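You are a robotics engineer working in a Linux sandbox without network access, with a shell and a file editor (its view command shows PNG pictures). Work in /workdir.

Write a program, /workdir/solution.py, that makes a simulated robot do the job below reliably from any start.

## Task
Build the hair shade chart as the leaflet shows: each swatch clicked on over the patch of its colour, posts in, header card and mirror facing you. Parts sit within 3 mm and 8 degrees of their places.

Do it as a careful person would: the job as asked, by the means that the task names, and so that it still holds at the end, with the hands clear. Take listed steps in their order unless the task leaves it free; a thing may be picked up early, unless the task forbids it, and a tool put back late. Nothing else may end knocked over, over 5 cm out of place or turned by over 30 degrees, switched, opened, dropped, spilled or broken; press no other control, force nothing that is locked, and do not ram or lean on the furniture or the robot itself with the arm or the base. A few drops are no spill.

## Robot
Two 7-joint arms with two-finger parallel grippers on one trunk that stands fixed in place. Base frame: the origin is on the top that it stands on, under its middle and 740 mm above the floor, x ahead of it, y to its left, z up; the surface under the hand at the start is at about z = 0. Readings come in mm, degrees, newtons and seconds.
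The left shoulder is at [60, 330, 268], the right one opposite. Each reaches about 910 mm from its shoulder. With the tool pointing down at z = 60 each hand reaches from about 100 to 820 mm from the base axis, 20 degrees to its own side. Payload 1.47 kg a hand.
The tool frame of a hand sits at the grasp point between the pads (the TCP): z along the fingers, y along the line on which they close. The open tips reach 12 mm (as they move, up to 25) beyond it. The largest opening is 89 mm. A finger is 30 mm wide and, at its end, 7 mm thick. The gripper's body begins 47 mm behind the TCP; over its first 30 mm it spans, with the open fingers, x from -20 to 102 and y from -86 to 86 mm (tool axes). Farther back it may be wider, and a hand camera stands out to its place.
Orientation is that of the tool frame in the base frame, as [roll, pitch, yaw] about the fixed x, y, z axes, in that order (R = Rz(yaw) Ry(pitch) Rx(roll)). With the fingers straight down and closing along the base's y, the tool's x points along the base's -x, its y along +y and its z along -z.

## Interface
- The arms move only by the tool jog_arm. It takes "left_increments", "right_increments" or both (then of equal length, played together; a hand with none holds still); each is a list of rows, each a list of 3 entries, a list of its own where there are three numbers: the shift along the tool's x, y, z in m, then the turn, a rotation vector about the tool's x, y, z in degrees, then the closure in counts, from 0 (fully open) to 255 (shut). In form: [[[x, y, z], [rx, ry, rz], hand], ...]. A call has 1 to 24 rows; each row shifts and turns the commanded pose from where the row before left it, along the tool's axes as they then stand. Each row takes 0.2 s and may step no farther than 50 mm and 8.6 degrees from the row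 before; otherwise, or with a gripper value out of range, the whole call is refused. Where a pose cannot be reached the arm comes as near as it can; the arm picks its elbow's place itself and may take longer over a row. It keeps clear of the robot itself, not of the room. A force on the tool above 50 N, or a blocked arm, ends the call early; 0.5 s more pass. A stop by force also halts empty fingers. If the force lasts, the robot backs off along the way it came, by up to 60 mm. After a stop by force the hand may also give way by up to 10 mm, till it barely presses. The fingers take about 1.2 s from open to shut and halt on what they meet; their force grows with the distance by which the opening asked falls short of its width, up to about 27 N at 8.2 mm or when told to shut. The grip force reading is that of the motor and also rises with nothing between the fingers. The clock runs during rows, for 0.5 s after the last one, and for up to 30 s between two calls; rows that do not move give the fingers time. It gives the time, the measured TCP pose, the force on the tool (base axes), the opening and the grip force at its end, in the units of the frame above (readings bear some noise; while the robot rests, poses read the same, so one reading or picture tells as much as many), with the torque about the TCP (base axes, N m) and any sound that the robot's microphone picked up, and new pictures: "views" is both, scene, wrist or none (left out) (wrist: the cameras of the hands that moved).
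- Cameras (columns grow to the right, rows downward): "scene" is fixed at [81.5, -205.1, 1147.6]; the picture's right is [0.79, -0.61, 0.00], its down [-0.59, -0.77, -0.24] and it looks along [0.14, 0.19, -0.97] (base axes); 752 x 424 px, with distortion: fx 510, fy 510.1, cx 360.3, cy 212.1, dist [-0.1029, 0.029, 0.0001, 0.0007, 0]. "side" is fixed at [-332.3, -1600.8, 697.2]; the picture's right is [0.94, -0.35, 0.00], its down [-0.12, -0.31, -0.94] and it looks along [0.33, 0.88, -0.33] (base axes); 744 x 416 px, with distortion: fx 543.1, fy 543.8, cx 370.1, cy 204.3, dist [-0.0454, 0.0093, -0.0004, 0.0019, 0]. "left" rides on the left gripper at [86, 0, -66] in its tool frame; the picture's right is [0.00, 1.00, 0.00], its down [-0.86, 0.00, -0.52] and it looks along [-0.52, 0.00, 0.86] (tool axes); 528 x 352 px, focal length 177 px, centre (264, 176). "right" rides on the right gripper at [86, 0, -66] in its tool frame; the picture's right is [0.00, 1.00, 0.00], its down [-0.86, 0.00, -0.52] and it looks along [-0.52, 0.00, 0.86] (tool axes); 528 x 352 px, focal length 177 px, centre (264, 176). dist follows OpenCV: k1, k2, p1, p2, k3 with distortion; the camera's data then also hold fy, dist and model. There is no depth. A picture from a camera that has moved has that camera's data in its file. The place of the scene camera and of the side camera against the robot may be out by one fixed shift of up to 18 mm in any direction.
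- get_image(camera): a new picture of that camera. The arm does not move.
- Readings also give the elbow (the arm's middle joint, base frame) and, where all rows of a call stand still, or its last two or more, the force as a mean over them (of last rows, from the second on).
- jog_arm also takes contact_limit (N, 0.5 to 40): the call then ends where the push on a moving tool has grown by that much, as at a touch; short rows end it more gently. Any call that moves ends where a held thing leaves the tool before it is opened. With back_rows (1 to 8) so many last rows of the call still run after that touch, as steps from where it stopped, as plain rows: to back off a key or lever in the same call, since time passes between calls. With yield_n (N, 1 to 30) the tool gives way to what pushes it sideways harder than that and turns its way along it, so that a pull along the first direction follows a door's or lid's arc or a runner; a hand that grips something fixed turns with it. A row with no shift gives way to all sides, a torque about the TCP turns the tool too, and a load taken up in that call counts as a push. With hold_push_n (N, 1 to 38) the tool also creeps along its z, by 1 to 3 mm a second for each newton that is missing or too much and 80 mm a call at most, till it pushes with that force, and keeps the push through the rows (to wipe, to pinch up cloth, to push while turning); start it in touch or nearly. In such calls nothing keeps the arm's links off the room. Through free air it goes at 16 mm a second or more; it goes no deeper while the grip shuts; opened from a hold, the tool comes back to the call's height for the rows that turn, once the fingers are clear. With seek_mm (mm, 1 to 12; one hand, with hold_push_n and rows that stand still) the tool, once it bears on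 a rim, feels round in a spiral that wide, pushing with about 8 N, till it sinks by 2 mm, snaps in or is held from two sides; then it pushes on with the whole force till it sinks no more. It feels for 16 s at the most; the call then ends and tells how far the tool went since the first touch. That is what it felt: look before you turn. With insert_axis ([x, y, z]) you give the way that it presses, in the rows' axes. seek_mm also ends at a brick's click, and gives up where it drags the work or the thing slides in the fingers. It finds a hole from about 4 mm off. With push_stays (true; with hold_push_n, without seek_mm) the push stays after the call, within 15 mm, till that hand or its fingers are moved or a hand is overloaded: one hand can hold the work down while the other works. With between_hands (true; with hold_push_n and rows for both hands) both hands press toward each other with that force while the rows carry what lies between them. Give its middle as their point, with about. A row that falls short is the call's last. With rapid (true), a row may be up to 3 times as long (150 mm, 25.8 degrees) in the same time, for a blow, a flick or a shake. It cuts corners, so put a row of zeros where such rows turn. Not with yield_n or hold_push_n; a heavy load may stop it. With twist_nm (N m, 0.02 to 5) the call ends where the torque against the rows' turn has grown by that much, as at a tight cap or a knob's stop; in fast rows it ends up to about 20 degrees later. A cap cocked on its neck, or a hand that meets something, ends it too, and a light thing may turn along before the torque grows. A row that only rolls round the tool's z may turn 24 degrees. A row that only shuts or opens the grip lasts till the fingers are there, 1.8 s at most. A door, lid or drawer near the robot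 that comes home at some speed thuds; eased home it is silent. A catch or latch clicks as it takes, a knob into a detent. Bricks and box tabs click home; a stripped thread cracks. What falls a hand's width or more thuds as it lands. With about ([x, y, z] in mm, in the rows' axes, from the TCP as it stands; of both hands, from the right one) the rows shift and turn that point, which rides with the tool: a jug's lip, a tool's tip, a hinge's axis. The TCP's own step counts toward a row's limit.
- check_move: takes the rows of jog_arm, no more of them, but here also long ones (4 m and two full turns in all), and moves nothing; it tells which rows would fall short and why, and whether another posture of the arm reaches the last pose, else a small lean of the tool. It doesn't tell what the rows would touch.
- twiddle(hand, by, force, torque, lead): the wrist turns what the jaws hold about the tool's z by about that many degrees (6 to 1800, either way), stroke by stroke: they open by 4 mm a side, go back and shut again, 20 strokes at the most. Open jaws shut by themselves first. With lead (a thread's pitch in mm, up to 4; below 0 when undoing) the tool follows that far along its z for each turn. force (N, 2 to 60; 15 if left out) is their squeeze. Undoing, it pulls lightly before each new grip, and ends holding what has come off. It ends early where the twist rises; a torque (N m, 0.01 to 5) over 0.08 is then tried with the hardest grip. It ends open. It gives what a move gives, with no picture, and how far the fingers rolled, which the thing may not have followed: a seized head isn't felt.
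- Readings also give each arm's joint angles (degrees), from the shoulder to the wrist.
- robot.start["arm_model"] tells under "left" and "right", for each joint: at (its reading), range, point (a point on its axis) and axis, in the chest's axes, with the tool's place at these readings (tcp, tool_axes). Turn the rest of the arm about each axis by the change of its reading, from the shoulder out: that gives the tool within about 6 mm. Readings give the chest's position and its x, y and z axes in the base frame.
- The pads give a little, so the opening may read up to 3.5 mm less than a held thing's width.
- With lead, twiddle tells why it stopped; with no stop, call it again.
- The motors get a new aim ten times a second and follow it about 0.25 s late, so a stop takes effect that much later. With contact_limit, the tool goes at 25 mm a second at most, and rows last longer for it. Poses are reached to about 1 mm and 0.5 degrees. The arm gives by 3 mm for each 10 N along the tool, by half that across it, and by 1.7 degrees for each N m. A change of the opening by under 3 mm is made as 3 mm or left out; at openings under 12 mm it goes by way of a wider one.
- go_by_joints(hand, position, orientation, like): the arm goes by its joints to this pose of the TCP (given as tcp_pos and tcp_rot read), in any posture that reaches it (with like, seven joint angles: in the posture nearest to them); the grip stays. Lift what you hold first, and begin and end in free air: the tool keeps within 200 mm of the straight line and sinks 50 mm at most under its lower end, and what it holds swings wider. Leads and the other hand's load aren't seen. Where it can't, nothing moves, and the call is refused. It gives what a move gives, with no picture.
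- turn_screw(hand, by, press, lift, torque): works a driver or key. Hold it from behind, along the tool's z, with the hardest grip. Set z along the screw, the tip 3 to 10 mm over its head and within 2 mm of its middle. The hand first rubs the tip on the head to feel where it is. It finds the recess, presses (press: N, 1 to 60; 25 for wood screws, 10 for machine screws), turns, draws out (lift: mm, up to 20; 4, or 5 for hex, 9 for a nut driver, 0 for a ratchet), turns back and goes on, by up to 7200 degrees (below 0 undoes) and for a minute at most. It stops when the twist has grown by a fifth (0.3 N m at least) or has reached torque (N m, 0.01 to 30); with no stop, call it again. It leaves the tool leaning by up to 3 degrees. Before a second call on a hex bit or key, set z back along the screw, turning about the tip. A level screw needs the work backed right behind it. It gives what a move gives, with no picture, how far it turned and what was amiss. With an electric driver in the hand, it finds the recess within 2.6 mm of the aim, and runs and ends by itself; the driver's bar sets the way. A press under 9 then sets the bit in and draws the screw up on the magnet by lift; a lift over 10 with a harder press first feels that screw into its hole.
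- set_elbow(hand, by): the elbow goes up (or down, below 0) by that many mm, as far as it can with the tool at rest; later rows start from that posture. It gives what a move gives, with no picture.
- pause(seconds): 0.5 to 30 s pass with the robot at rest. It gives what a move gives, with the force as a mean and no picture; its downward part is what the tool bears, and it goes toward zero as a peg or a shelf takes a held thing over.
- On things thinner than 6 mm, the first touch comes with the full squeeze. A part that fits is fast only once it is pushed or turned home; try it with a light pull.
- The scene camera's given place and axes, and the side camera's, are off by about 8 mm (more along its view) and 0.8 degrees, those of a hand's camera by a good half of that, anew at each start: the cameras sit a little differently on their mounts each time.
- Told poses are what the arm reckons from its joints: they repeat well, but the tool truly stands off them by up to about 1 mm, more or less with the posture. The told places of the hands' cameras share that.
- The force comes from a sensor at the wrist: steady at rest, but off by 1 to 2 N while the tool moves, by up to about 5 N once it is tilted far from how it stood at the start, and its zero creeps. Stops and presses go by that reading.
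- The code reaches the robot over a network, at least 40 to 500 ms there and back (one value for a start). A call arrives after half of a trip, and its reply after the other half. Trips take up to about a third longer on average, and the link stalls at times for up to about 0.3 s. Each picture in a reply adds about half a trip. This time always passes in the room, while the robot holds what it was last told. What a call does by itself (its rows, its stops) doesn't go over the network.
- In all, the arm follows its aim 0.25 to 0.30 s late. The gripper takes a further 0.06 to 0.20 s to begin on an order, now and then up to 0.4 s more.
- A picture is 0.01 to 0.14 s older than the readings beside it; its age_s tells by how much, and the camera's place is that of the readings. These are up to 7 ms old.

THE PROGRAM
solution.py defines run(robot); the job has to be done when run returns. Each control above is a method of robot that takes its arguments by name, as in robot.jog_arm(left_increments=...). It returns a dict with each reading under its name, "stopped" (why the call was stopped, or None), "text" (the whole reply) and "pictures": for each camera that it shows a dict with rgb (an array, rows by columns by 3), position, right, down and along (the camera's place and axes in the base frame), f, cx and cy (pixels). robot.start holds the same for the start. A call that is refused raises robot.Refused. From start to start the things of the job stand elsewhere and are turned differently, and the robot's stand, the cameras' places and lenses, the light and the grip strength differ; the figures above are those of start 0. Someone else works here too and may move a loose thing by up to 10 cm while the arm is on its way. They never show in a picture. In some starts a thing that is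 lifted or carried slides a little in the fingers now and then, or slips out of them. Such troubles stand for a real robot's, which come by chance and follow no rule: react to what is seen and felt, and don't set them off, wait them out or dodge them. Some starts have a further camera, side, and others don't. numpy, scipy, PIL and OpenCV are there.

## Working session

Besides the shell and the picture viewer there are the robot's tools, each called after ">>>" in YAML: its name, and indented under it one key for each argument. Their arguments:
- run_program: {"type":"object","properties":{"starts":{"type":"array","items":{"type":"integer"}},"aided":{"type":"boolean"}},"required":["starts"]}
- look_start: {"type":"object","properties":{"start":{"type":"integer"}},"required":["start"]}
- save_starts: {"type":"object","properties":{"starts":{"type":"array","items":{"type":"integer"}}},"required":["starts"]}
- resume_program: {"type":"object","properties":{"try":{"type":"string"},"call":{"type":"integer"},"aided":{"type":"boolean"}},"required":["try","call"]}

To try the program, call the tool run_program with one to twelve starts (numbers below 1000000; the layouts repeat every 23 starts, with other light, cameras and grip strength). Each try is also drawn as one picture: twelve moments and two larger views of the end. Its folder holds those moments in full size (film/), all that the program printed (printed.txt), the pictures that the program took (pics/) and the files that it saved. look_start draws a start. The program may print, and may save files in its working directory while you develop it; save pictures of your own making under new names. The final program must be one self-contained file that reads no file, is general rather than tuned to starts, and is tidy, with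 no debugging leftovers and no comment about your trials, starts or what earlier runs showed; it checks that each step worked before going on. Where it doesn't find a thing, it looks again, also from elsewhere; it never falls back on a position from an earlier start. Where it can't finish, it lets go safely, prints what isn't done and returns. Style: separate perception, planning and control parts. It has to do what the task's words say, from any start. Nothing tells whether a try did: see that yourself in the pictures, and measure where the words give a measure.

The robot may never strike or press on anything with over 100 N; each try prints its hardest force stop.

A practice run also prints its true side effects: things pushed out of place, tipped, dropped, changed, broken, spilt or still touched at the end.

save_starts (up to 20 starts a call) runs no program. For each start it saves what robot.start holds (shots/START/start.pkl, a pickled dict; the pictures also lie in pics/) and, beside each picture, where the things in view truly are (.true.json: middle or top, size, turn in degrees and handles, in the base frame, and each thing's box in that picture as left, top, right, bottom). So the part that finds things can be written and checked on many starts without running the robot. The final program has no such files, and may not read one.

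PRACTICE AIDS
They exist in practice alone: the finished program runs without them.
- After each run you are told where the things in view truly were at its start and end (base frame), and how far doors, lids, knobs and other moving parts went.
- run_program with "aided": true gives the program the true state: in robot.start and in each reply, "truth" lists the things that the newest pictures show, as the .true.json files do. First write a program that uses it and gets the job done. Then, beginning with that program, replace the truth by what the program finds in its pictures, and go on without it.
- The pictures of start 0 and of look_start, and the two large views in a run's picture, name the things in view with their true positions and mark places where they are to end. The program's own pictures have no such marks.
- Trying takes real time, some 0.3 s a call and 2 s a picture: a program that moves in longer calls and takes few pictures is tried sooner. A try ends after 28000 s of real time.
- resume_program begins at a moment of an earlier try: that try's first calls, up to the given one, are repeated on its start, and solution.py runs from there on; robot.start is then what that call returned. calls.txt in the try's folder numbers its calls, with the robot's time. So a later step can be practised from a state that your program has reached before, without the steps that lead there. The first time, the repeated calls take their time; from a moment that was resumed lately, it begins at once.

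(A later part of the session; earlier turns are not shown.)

View /workdir/v/a.png

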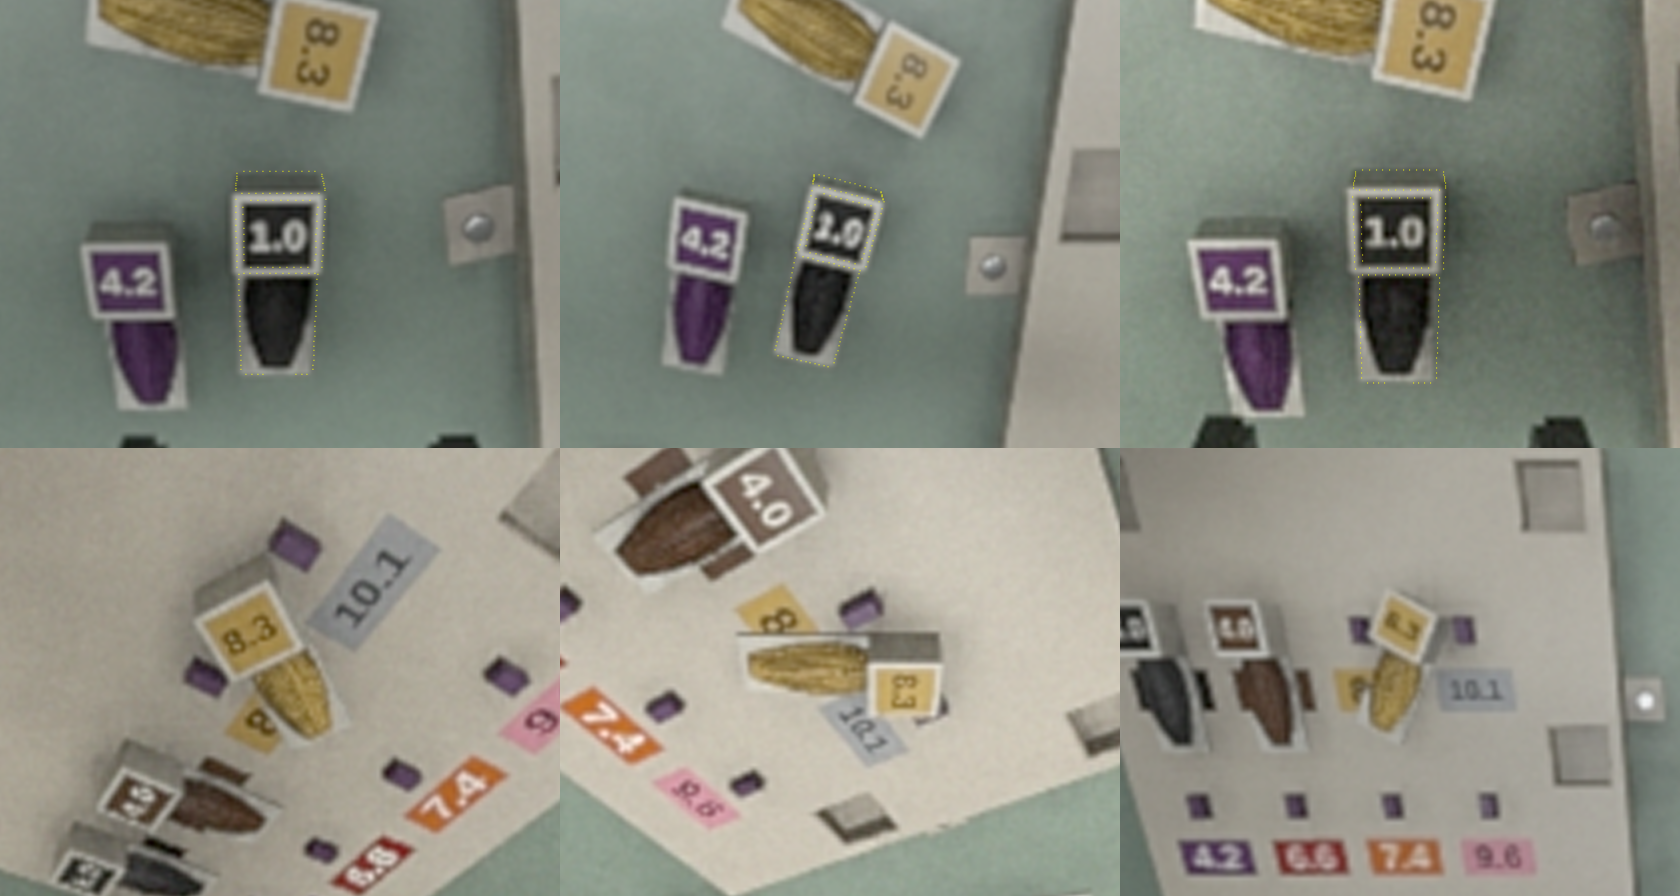

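```bash
cd /workdir && ls && ls src dev && wc -l src/*.py
```

```text
dev
pics
runs
shots
solution.py
src
start0
v
dev:
ba.py
base0.py
board.pkl
brief.sh
build.sh
cal0.pkl
ed.py
ex.py
ex2.py
exbase.py
fake.py
geo.py
kin0.py
lib.py
m_arm.py
m_board.py
m_board2.py
m_parts.py
m_parts2.py
m_parts3.py
sheet.py
show.py
src_bak1
t1.py
t2.py
t3.py
t4.py
t_map.py
t_plan.py
t_plan2.py
t_probe.py
t_table.py
tail_log.py
tail_survey.py
tail_x.py
tlib.py

src:
a_head.py
b_shapes.py
c_picture.py
c_search.py
d_world.py
d_xfind.py
e_planning.py
f_planner.py
g_grips.py
h_control.py
i_lookout.py
j_job.py
  166 src/a_head.py
   92 src/b_shapes.py
  130 src/c_picture.py
  129 src/c_search.py
   72 src/d_world.py
  143 src/d_xfind.py
  110 src/e_planning.py
  139 src/f_planner.py
  177 src/g_grips.py
  145 src/h_control.py
  167 src/i_lookout.py
  255 src/j_job.py
 1725 total
```

```bash
cd /workdir && cat src/a_head.py src/b_shapes.py
```

```text
"""Assemble the hair shade chart with a two-armed robot.

The order is the leaflet's: back row of swatches, front row, the two posts, the
header card, the mirror.  The file has five parts: geometry, shapes, perception,
planning and control, with the job itself at the end.

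Lengths are in mm and angles in degrees.  A pose is a 4 x 4 matrix.  The frames
of the board and of its parts have x to the right, y to the back and z up, with
the origin on the underside.
"""
from collections import Counter
from contextlib import suppress
from dataclasses import dataclass

import cv2
import numpy as np
from scipy.optimize import linear_sum_assignment
from scipy.sparse.csgraph import dijkstra
from scipy.spatial import ConvexHull
from scipy.spatial.distance import cdist
from scipy.spatial.transform import Rotation

# =============================================================================
# Geometry
# =============================================================================


def shift(x=0.0, y=0.0, z=0.0):
    pose = np.eye(4)
    pose[:3, 3] = x, y, z
    return pose


def twist(step):
    """The pose for a shift (first three) and a rotation vector (last three)."""
    pose = shift(*step[:3])
    pose[:3, :3] = cv2.Rodrigues(np.radians(np.array(step[3:], float)))[0]
    return pose


def untwist(pose):
    return np.r_[pose[:3, 3], Rotation.from_matrix(pose[:3, :3]).as_rotvec(degrees=True)]


def turn(x=0.0, y=0.0, z=0.0):
    return twist([0, 0, 0, x, y, z])


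def flat(x, y, yaw):
    return twist([x, y, 0, 0, 0, yaw])


def inverse(pose):
    back = np.eye(4)
    back[:3, :3] = pose[:3, :3].T
    back[:3, 3] = -pose[:3, :3].T @ pose[:3, 3]
    return back


def carry(pose, points):
    return np.asarray(points, float) @ pose[:3, :3].T + pose[:3, 3]


def heading(pose):
    return np.degrees(np.arctan2(pose[1, 0], pose[0, 0]))


def apart(first, second):
    """Distance and angle between two poses."""
    step = untwist(inverse(first) @ second)
    return np.linalg.norm(step[:3]), np.linalg.norm(step[3:])


def unit(vectors):
    return vectors / (np.linalg.norm(vectors, axis=-1, keepdims=True) + 1e-12)


def grid(*axes):
    """All combinations of the axes' values, one in each row."""
    return np.stack(np.meshgrid(*axes, indexing='ij'), -1).reshape(-1, len(axes)).astype(float)


def circle(radius, count):
    angles = np.linspace(0, 2 * np.pi, count, endpoint=False)
    return radius * np.c_[np.cos(angles), np.sin(angles)]


def block(xs, ys, zs):
    """Corners of a box; a single number stands for a size about zero."""
    return grid(*[(-side / 2, side / 2) if np.isscalar(side) else side for side in (xs, ys, zs)])


class Piece:
    """A convex body.

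    Its edges show in a picture as 'outline' (against the background only), as
    'creases' (wherever they face the camera), as 'top' (those of the upper
    face only) or not at all (None).
    """

    def __init__(self, corners, shows='outline'):
        self.corners, self.shows = np.asarray(corners, float), shows
        self.low, self.high = self.corners.min(0), self.corners.max(0)
        hull = ConvexHull(self.corners)
        self.planes = hull.equations[np.unique(hull.equations.round(5) + 0.0, axis=0, return_index=True)[1]]
        self.edges = []
        for face, neighbours in enumerate(hull.neighbors):
            for opposite, other in enumerate(neighbours):
                normals = hull.equations[[face, other], :3]
                if face < other and normals[0] @ normals[1] < 0.9999:
                    self.edges.append((self.corners[np.delete(hull.simplices[face], opposite)], normals))

    def entry(self, origin, rays):
        """How far along each ray it enters the piece; infinite for a miss."""
        slope = rays @ self.planes[:, :3].T
        reach = -(self.planes[:, :3] @ origin + self.planes[:, 3]) / np.where(slope == 0, 1e-12, slope)
        enters = np.where(slope < 0, reach, 0).max(-1)
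        leaves = np.where(slope >= 0, reach, np.inf).min(-1)
        return np.where(enters < leaves, enters, np.inf)

    def gap(self, points):
        """The distance of points from the piece: exact for a box, else a lower bound."""
        by_faces = (points @ self.planes[:, :3].T + self.planes[:, 3]).max(-1)
        by_box = np.linalg.norm(points - points.clip(self.low, self.high), axis=-1)
        return np.where(by_faces > 0, np.maximum(by_faces, by_box), by_faces)


class Solid:
    """A rigid shape made of convex pieces, with sample points along its edges."""

    def __init__(self, *pieces, spacing=2.0):
        self.pieces = pieces
        self.corners = np.concatenate([piece.corners for piece in pieces])
        self.low, self.high = self.corners.min(0), self.corners.max(0)
        self.middle = (self.low + self.high) / 2
        self.radius = np.linalg.norm(self.corners - self.middle, axis=1).max()
        samples = []
        for piece in pieces:
            for (start, end), normals in piece.edges if piece.shows else ():
                length = np.linalg.norm(end - start)
                if length < 2 or (piece.shows == 'top' and normals[:, 2].max() < 0.99):
                    continue
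                count = max(1, int(length / spacing) - 1)
                for share in np.arange(1, count + 1) / (count + 1):
                    samples.append(np.r_[start + share * (end - start), (end - start) / length,
                                         normals.ravel(), piece.shows == 'outline'])
        self.samples = np.array(samples).reshape(-1, 13)

    def entry(self, origin, rays):
        return np.min([piece.entry(origin, rays) for piece in self.pieces], 0)

    def gap(self, points):
        return np.min([piece.gap(points) for piece in self.pieces], 0)

    def seen_edges(self, eye):
        """Points and directions of the edges that show from a place in the solid's frame."""
        points, along = self.samples[:, :3], self.samples[:, 3:6]
        first, second, outline = self.samples[:, 6:9], self.samples[:, 9:12], self.samples[:, 12] > 0
        sight = unit(eye - points)
        front = np.stack([(first * sight).sum(1), (second * sight).sum(1)])
        shown = (front.max(0) > 0.05) & (~outline | (front.min(0) < 0))
        points, along, outline = points[shown], along[shown], outline[shown]
        beside = points + np.where(outline, 1.0, 0.2)[:, None] * unit(first + second)[shown]
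        depth = self.entry(eye, beside - eye)
        free = np.where(outline, np.isinf(depth), depth > 0.995)
        return points[free], along[free]


# =============================================================================
# Shapes
# =============================================================================

BOARD_TOP = 18.0
SOCKET_FLOOR = 6.0
PEG_HEIGHT = 8.0
PEGS = [(x, y) for y in (38, -54) for x in (-100, -46, 8, 62)]  # back row first, left to right
PATCHES = [(x, y - 30) for x, y in PEGS]
POST_SOCKETS = [(-112, 100), (112, 100)]
MIRROR_SOCKET = (113.3, -27)
POST_HEIGHT = 104.0
GROOVE_FLOOR = 35.5
DISC = shift(0, 9.7, 67) @ turn(x=-28)  # the mirror's disc in the mirror's frame


def mark(centre, width, depth, level):
    """A rectangle drawn on a level face."""
    return Piece(block(width, depth, (level - 1, level + 0.05)) + [*centre, 0], 'top')


def hair():
    sections = ((-13, 8, 4), (-30, 11.5, 6), (-43, 10, 5), (-58, 5.5, 3))
    return Piece([(x * wide, y, 8 + z * high) for y, wide, high in sections for x, z in circle(1, 8)], None)


def disc():
    return Piece(carry(DISC, [(x, y, z) for y in (-3, 3) for x, z in circle(29, 36)]))


SWATCH = Solid(Piece(block(26, 26, (0, 18)), 'creases'), mark((0, 0), 21.6, 21.6, 18),
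               Piece(block(26, (-62, -13), (0, 3)), 'top'), hair())
FOOT = Piece(block(29.6, 29.6, (0, 12)), 'creases')
POST = Solid(FOOT, Piece(block(20, (-8, -3), (10, POST_HEIGHT))),
             Piece(block(20, (3, 8), (10, POST_HEIGHT))), Piece(block(6, 7, (10, POST_HEIGHT)), None))
MIRROR = Solid(FOOT, Piece(block(14, 9, (10, 45))), disc())
CARD = Solid(Piece(block(216, 5, (0, 85)), 'creases'), spacing=4)
RACK = Solid(Piece(block(232, 28, (0, 16))), Piece(block(276, 24, (0, 2))), spacing=4)
LEAFLET = Solid(Piece([(x, y, z) for x in (-210, 210) for y, z in ((0, 5.5), (150, 265), (3, 0), (153, 262))]),
                Piece([(x, y, z) for x in (-210, 210) for y, z in ((10, 0), (150, 250), (193, 0))], None), spacing=8)
BOARD = Solid(Piece(block(276, 250, (0, BOARD_TOP)), 'top'), Piece(block(320, 24, (0, 3)), None),
              *[mark(patch, 42, 22, BOARD_TOP) for patch in PATCHES],
              *[mark(socket, 33, 33, BOARD_TOP) for socket in POST_SOCKETS + [MIRROR_SOCKET]],
              *[Piece(block(8, 14, (BOARD_TOP, BOARD_TOP + PEG_HEIGHT)) + [*peg, 0], None) for peg in PEGS],
              spacing=4)
PART_COUNTS = {SWATCH: len(PEGS), POST: len(POST_SOCKETS), MIRROR: 1}

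# The right arm stretched upright, from its foot: link, two ends and radius of each capsule.
ARM_CAPSULES = (
    (0, (0, 0, 0), (0, 0, 0), 64), (0, (-70, 0, 20), (-70, 0, 20), 25), (0, (0, 0, 50), (0, 0, 210), 50),
    (1, (0, -5, 268), (0, -5, 268), 52),
    (2, (0, 72, 268), (0, 60, 340), 50), (2, (0, 35, 380), (0, 0, 430), 50),
    (3, (15, 0, 470), (52, 30, 561), 52),
    (4, (52, -15, 561), (52, -60, 561), 55), (4, (0, -55, 630), (-25, 0, 700), 46),
    (5, (-25, 0, 750), (-25, -50, 850), 42), (5, (-25, -50, 903), (-25, -50, 903), 42),
    (6, (-25, 10, 903), (-105, 0, 900), 45), (6, (-101, 0, 945), (-101, 0, 980), 42))
MAST_CAPSULES = (((0, 0, 15), (0, 0, 15), 48), ((-65, 0, 75), (25, 0, 75), 33), ((-10, 0, 120), (-280, 0, 900), 28))


def beads(start, end, radius):
    """Spheres (x, y, z, radius) that fill a capsule."""
    count = int(np.ceil(np.linalg.norm(np.subtract(end, start)) / max(radius, 6))) + 1
    return np.c_[np.linspace(start, end, count), np.full(count, radius)]


def finger_tip(opening):
    """How far the fingers reach beyond the TCP."""
    return np.interp(opening, (0, 16, 26, 37, 54, 72, 89), (24.5, 25.5, 25.4, 24.7, 22.5, 18.4, 12.7))


def hand_spheres(opening):
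    """Spheres (x, y, z, radius) that fill the hand, in the tool frame."""
    tip, half, knuckle = finger_tip(opening), opening / 2, 52 + 0.26 * opening
    side = [beads((-15, y, tip - 1), (15, y, tip - 1), 1) for y in (half + 1, half + 6)]
    side += [beads((x, half + 3.5, tip - 6), (x, half + 3.5, tip - 14), 3.5) for x in (-12.5, 0, 12.5)]
    side += [beads((x, half + 5.5, tip - 22), (x, half + 5.5, tip - 44), 5.5) for x in (-10.5, 10.5)]
    side += [beads((0, half + 14, tip - 46), (0, knuckle, tip - 77), 12),
             beads((0, knuckle - 6, tip - 90), (0, 40, -100), 12),
             np.array([(0, 30, -69, 24), (0, 22, -105, 32)])]
    side = np.concatenate(side)
    middle = [(0, 0, -69, 24), (0, 0, -140, 44), (-42, 0, -99, 26), (93, 0, -78, 26), (72, 0, -100, 16), (50, 0, -118, 16)]
    return np.concatenate([side, side * [1, -1, 1, 1], middle])


def hand_pieces(opening):
    """Corners of the convex pieces of the hand that its own camera sees, in the tool frame."""
    tip, half, knuckle = finger_tip(opening), opening / 2, 52 + 0.26 * opening
    side = [block(32, (half, half + 7), (tip - 17, tip)), block(32, (half, half + 12), (tip - 50, tip - 17)),
            np.r_[block(28, (half + 2, half + 24), (tip - 50, tip - 38)), block(28, (14, knuckle + 14), (-70, -58))]]
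    return side + [corners * [1, -1, 1] for corners in side] + [block(50, 112, (-80, -45))]
```

```bash
cd /workdir && cat src/c_picture.py src/c_search.py src/d_world.py
```

```text
# =============================================================================
# Perception
# =============================================================================

LOOK_AXES = np.array([(1 / 3, 1, 0), (1 / 3, -1, -1), (1 / 3, 0, 1)], np.float32)


def look_of(rgb):
    """Lightness and two tints (red and blue against green), all as logarithms."""
    return np.log(np.asarray(rgb, np.float32) + 8) @ LOOK_AXES


def blur(image, width):
    """A wide Gaussian blur, done on a smaller copy."""
    small = cv2.resize(image, None, fx=0.25, fy=0.25, interpolation=cv2.INTER_AREA)
    return cv2.resize(cv2.GaussianBlur(small, (0, 0), width / 4), image.shape[1::-1])


def grow(mask, pixels):
    """A mask made wider, or narrower for a negative number."""
    kernel = cv2.getStructuringElement(cv2.MORPH_ELLIPSE, (2 * abs(pixels) + 1,) * 2)
    return (cv2.dilate if pixels > 0 else cv2.erode)(mask.astype(np.uint8), kernel) > 0


def blocked(eye, rays, spheres):
    """Which of the unit rays from an eye meet one of the spheres."""
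    offsets = spheres[:, :3] - eye
    tangents = np.sqrt(np.maximum((offsets ** 2).sum(1) - spheres[:, 3] ** 2, 0))
    return (rays @ offsets.T > tangents).any(-1)


class Picture:
    """A picture with its camera, and with the parts of the robot that were in its way."""

    def __init__(self, shot, side, spheres, hand, error):
        self.side, self.spheres, self.hand = side, spheres, hand
        self.lens = np.array([(shot['f'], 0, shot['cx'] - 0.5), (0, shot.get('fy', shot['f']), shot['cy'] - 0.5),
                              (0, 0, 1)])
        self.rgb = np.asarray(shot['rgb'], np.float32)
        if 'dist' in shot:
            self.rgb = cv2.undistort(self.rgb, self.lens, np.array(shot['dist'], float))
        self.size = np.array(self.rgb.shape[1::-1])
        self.look = look_of(cv2.GaussianBlur(self.rgb, (0, 0), 0.7))
        self.told = shift(*shot['position'])
        self.told[:3, :3] = Rotation.from_matrix(np.c_[shot['right'], shot['down'], shot['along']]).as_matrix()
        self.mount(error)

    def mount(self, error):
        """Correct the told place of the camera, and mask the robot."""
        self.pose = self.told @ error
        coarse = blocked(self.eye, unit(self.rays(4)), self.spheres).astype(np.uint8)
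        self.hidden = grow(cv2.resize(coarse, tuple(self.size)), 4) | grow(self.cover(self.hand), 2)
        self.foreign = self.tell_table()

    @property
    def eye(self):
        return self.pose[:3, 3]

    def rays(self, stride):
        """The lines of sight of every so many pixels, in the base frame."""
        columns, rows = [np.arange((stride - 1) / 2, size, stride) for size in self.size]
        pixels = np.dstack([*np.meshgrid(columns, rows), np.ones((len(rows), len(columns)))])
        return pixels @ (self.pose[:3, :3] @ np.linalg.inv(self.lens)).T

    def ground(self, stride):
        """Where those lines meet the table's plane."""
        rays = self.rays(stride)
        return self.eye[:2] - self.eye[2] * rays[..., :2] / np.minimum(rays[..., 2:], -1e-3)

    def pixels(self, seen):
        """Pixels of points that are given in the camera's frame."""
        return seen @ self.lens[:2].T / np.maximum(seen[..., 2:], 1.0)

    def project(self, points):
        return self.pixels(carry(inverse(self.pose), points))

    def sample(self, image, pixels, outside=0.0, method=cv2.INTER_LINEAR):
        """Values of an image at an array (rows, columns, 2) of pixels."""
        return cv2.remap(image, pixels.astype(np.float32), None, method, borderValue=[outside] * 3)

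    def shows(self, pixels, cover=False):
        """Which pixels lie inside the picture, hidden neither by the robot nor by a mask."""
        inside = ((pixels > 3) & (pixels < self.size - 4)).all(-1)
        column, row = np.moveaxis(pixels.clip(0, self.size - 1).round().astype(int), -1, 0)
        return inside & ~(self.hidden | cover)[row, column]

    def cover(self, pieces):
        """The mask of convex pieces that are given by their corners."""
        mask = np.zeros(self.rgb.shape[:2], np.uint8)
        for corners in pieces:
            seen = carry(inverse(self.pose), corners)
            front, behind = seen[seen[:, 2] > 10], seen[seen[:, 2] <= 10]
            if len(front):
                cuts = [near + (front - near) * (10 - near[2]) / (front[:, 2:] - near[2]) for near in behind]
                outline = cv2.convexHull((self.pixels(np.concatenate([front, *cuts])) * 8).astype(np.int32))
                cv2.fillConvexPoly(mask, outline, 1, shift=3)
        return mask > 0

    def silhouette(self, solid, pose):
        return self.cover([carry(pose, piece.corners) for piece in solid.pieces])

    def tell_table(self):
        """Give each pixel a number from 0 (bare table) to 1 (something else).

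        The table is the least red of the large surfaces.  Its look is followed
        through shade and glare from the pixels around.
        """
        smooth = cv2.GaussianBlur(self.look, (0, 0), 2)
        lit = ~self.hidden & grow(smooth[..., 0] > np.median(smooth[..., 0][~self.hidden]) - 0.9, -3)
        bare = grow(lit & (smooth[..., 1] < np.percentile(smooth[..., 1][lit], 3) + 0.04), -1)
        self.table = np.median(smooth[bare if bare.any() else lit], 0)
        for _ in range(3):
            weight = bare.astype(np.float32)
            off = self.look - (blur(self.look * weight[..., None], 16) + 0.05 * self.table) / (blur(weight, 16)[..., None] + 0.05)
            off[..., 0] /= np.where(off[..., 0] > 0, 0.25, 0.6)
            off[..., 1] /= np.where(off[..., 1] > 0, 0.045, 0.09)
            off[..., 2] /= 0.08
            distance = np.linalg.norm(off, axis=-1)
            bare = grow(cv2.GaussianBlur(distance, (0, 0), 1.5) < 1.0, -1) & ~self.hidden
        return (distance - 1.1).clip(0, 1)

    def table_points(self):
        """Places on the largest stretches of bare table."""
        bare = grow((self.foreign < 0.2) & ~self.hidden, -4)
        count, labels, stats, _ = cv2.connectedComponentsWithStats(bare.astype(np.uint8))
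        areas = stats[:, cv2.CC_STAT_AREA] * (np.arange(count) > 0)
        ground = self.ground(1)[(areas > max(1500, 0.2 * areas.max()))[labels]]
        return ground[np.linalg.norm(ground - self.eye[:2], axis=1) < 1.6 * self.eye[2]]


# ---- fitting a solid's edges ------------------------------------------------

def find_edges(picture, seen, along, reach):
    """For edge points in a camera's frame: their normals, how far along these an edge lies, and its strength."""
    pixels = picture.pixels(seen)
    tangents = unit(picture.pixels(seen + 0.5 * along) - pixels)
    normals = tangents[:, ::-1] * [-1, 1]
    steps = np.arange(-reach - 1, reach + 1.01, 0.25)
    across = pixels[:, None] + steps[:, None] * normals[:, None]
    profiles = sum(picture.sample(picture.rgb, across + aside * tangents[:, None], method=cv2.INTER_CUBIC)
                   for aside in (-0.8, 0, 0.8)) / 3
    slopes, steps = np.linalg.norm(profiles[:, 6:] - profiles[:, :-6], axis=2), steps[4:-4]
    before, middle, after = slopes[:, :-2], slopes[:, 1:-1], slopes[:, 2:]
    peaks = np.where((middle > before) & (middle >= after), middle, 0)
    best = np.arange(len(seen)), (np.sqrt(peaks) * np.exp(-0.7 * (steps / reach) ** 2)).argmax(1)
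    between = (before - after)[best] / np.minimum((before - 2 * middle + after)[best], -1e-6)
    return normals, steps[best[1]] + between.clip(-1, 1) / 8, peaks[best]


def fit_edges(solid, pictures, placing, spread, reaches, others=()):
    """Fit some numbers so that a solid's edges lie on those in the pictures.

    placing(numbers, picture) is the solid's pose in the picture's camera frame,
    spread tells how far each number may be from zero, and reaches how many pixels
    away edges are sought in each round.  Edges under the other things are left
    out.  Gives the numbers and the share of the edges that were met.
    """
    spread = np.asarray(spread, float)
    numbers, free, met = np.zeros(len(spread)), np.flatnonzero(spread), 0.0
    covers = [grow(picture.cover([carry(thing.pose, piece.corners) for thing in others for piece in thing.solid.pieces]), 3)
              for picture in pictures]
    for reach in reaches:
        effects, misses, strengths = [], [], []
        for picture, cover in zip(pictures, covers):
            pose = placing(numbers, picture)
            points, along = solid.seen_edges(inverse(pose)[:3, 3])
            shown = picture.shows(picture.pixels(carry(pose, points)), cover)
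            if shown.any():
                points, seen = points[shown], carry(pose, points[shown])
                normals, miss, strength = find_edges(picture, seen, along[shown] @ pose[:3, :3].T, reach)
                nudged = [carry(placing(numbers + 0.01 * nudge, picture), points) for nudge in np.eye(len(spread))[free]]
                effects.append(((picture.pixels(np.array(nudged)) - picture.pixels(seen)) * normals).sum(-1).T / 0.01)
                misses.append(miss)
                strengths.append(strength)
        if sum(map(len, misses)) < 12:
            return numbers, 0.0
        effect, miss, clear = np.concatenate(effects), np.concatenate(misses), np.concatenate(strengths) > 9
        step, stiffness = np.zeros(len(free)), spread[free] ** -2.0
        for _ in range(6):
            weights = clear / (1 + ((miss - effect @ step) / max(0.4, reach / 4)) ** 2)
            step = np.linalg.solve(effect.T @ (effect * weights[:, None]) + np.diag(stiffness),
                                   effect.T @ (weights * miss) - stiffness * numbers[free])
        numbers[free] += step
        met = (clear & (np.abs(miss - effect @ step) < 0.8)).mean()
    return numbers, met


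SLIDING = (8, 8, 0, 0, 0, 8)  # how a thing on a level face may be off: x, y, z and turns about them
ROUGH, FINE = (5, 4, 3, 2, 1.5, 1.5), (2.5, 2, 1.5, 1.5)


def refine(solid, pose, pictures, spread=SLIDING, reaches=ROUGH, frame=None, others=()):
    """A better pose, moved within a frame (else about the solid's middle), and the share of edges met."""
    frame = shift(*carry(pose, solid.middle)) if frame is None else frame
    within = inverse(frame) @ pose
    numbers, met = fit_edges(solid, pictures, lambda numbers, picture: inverse(picture.pose) @ frame @ twist(numbers) @ within,
                             spread, reaches, others)
    return frame @ twist(numbers) @ within, met


# ---- searching the table ----------------------------------------------------

class Area:
    """The table, or the part of it around a place, with what the pictures say about the space above it.

    Lines of sight that meet a known thing or miss the table say nothing.
    """

    def __init__(self, world, pictures, known, cell, around=None):
        low, high = (world.outline.min(0), world.outline.max(0)) if around is None else (around[:2] - 220, around[:2] + 220)
        self.cell, self.layers = cell, {}
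        self.places = np.dstack(np.meshgrid(*[np.arange(start, end, cell) for start, end in zip(low, high)]))
        self.views = []
        for picture in pictures:
            ground = picture.ground(4)
            useful = (world.inside(ground) > 8) & (np.linalg.norm(ground - picture.eye[:2], axis=-1) < 2 * picture.eye[2])
            useful = cv2.resize(useful.astype(np.uint8), tuple(picture.size)) > 0
            covered = picture.cover([carry(thing.pose, piece.corners) for thing in known for piece in thing.solid.pieces])
            foreign = cv2.GaussianBlur(picture.foreign, (0, 0), 0.8)
            useful &= ~picture.hidden & ~(grow(covered, 2) & (foreign > 0.1))
            self.views.append((picture, np.dstack([foreign, useful]).astype(np.float32)))

    def layer(self, height):
        """At a height: how foreign the pictures look on average, and in the picture where they look least so."""
        if height not in self.layers:
            points = np.dstack([self.places, np.full(self.places.shape[:2], height)])
            total, count, least = np.zeros((3, *points.shape[:2]), np.float32)
            least += 2
            for picture, image in self.views:
                foreign, useful = np.moveaxis(picture.sample(image, picture.project(points)), -1, 0)
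                useful = useful > 0.9
                total, count = total + foreign * useful, count + useful
                least = np.where(useful, np.minimum(least, foreign), least)
            self.layers[height] = (total + 0.03) / (count + 0.1), np.where(count > 0, least, 0.3)
        return self.layers[height]

    def search(self, solid, heights, yaws, count, rest=np.eye(4)):
        """The likeliest poses of a solid that rests on the table: filled inside, bare around."""
        half = int((solid.radius + 6 * self.cell) / self.cell)
        patch = grid(*[np.arange(-half, half + 1) * self.cell] * 2)[:, ::-1]
        rest = shift(*-carry(rest, solid.middle)[:2]) @ rest
        scores = np.zeros((len(yaws), *self.places.shape[:2]), np.float32)
        for height in heights:
            mean, least = self.layer(height)
            gaps = solid.gap(carry(inverse(rest), np.c_[patch, np.full(len(patch), height)]))
            gaps = gaps.reshape(2 * half + 1, -1).astype(np.float32) / self.cell
            for score, yaw in zip(scores, yaws):
                turned = cv2.warpAffine(gaps, cv2.getRotationMatrix2D((half, half), -yaw, 1), gaps.shape, borderValue=99)
                inside, around = (turned < 0.2).astype(np.float32), ((turned > 1) & (turned < 4)).astype(np.float32)
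                score += cv2.filter2D(mean, -1, inside / inside.sum(), borderType=cv2.BORDER_CONSTANT) / len(heights)
                score -= cv2.filter2D(least, -1, around / around.sum(), borderType=cv2.BORDER_REPLICATE) / len(heights)
        found = []
        for _ in range(count):
            turn_index, row, column = np.unravel_index(scores.argmax(), scores.shape)
            found.append((scores[turn_index, row, column], flat(*self.places[row, column], yaws[turn_index]) @ rest))
            scores[:, np.linalg.norm(self.places - self.places[row, column], axis=-1) < max(22, solid.radius / 2)] = -1
        return found


@dataclass(eq=False)
class Thing:
    name: str
    solid: Solid
    pose: np.ndarray
    colour: np.ndarray = None
    fitted: bool = False  # whether it sits in its place on the board
    clicked: bool = False  # whether it was heard to snap on

    @property
    def corners(self):
        return carry(self.pose, self.solid.corners)

    def hides(self, eye, points):
        """Which points lie behind the thing."""
        return self.solid.entry(carry(inverse(self.pose), eye), (points - eye) @ self.pose[:3, :3]) < 0.95


class World:
    """What is known of the table and of the things on it."""

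    TALLEST = 290.0  # nothing on the table reaches higher

    def __init__(self):
        self.things, self.board = [], None
        self.floor = self.TALLEST  # the arms keep above this until the things are found
        self.outline = np.zeros((0, 2))
        self.table_sides = self.walls = None

    def besides(self, *things):
        return [thing for thing in self.things if thing not in things]

    def hides(self, eye, points):
        """Which points lie behind a large thing."""
        large = [thing for thing in self.things if thing.solid.high[2] > 40 and thing.solid.radius > 70]
        return np.any([thing.hides(eye, points) for thing in large] + [np.zeros(len(points))], 0)

    def missed_in(self, pictures):
        """The loose parts in whose places a picture shows bare table."""
        def gone(part, picture):
            inner = grow(picture.silhouette(part.solid, part.pose), -1) & ~picture.hidden
            return inner.sum() > 60 and picture.foreign[inner].mean() < 0.3

        return [part for part in self.things
                if part.solid in PART_COUNTS and not part.fitted and any(gone(part, picture) for picture in pictures)]

    def widen(self, picture):
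        """Add the bare table that a picture shows.  Walls may stand anywhere beyond it, except behind the robot."""
        points = np.r_[self.outline, picture.table_points(), block((-30, 150), 700, (0,))[:, :2]]
        self.outline = cv2.approxPolyDP(cv2.convexHull(points.astype(np.float32)), 4, True)[:, 0].astype(float)
        self.table_sides = ConvexHull(self.outline).equations
        self.walls = ConvexHull(np.r_[self.outline, [(-450, -560), (-450, 560)]]).equations

    def inside(self, places):
        """How far places lie inside the table's edge."""
        return -(places[..., :2] @ self.table_sides[:, :2].T + self.table_sides[:, 2]).max(-1)

    def gap(self, points, ignore=(), table=True):
        """The free distance around points; far things are left out."""
        gaps = -(points[:, :2] @ self.walls[:, :2].T + self.walls[:, 2]).max(1)
        if table:
            gaps = np.minimum(gaps, points[:, 2] - self.floor)
        low = np.flatnonzero(points[:, 2] < self.TALLEST + 90)
        for thing in self.things:
            if thing not in ignore:
                local = carry(inverse(thing.pose), points[low])
                near = ((local > thing.solid.low - 90) & (local < thing.solid.high + 90)).all(1)
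                if near.any():
                    gaps[low[near]] = np.minimum(gaps[low[near]], thing.solid.gap(local[near]))
        return gaps
```

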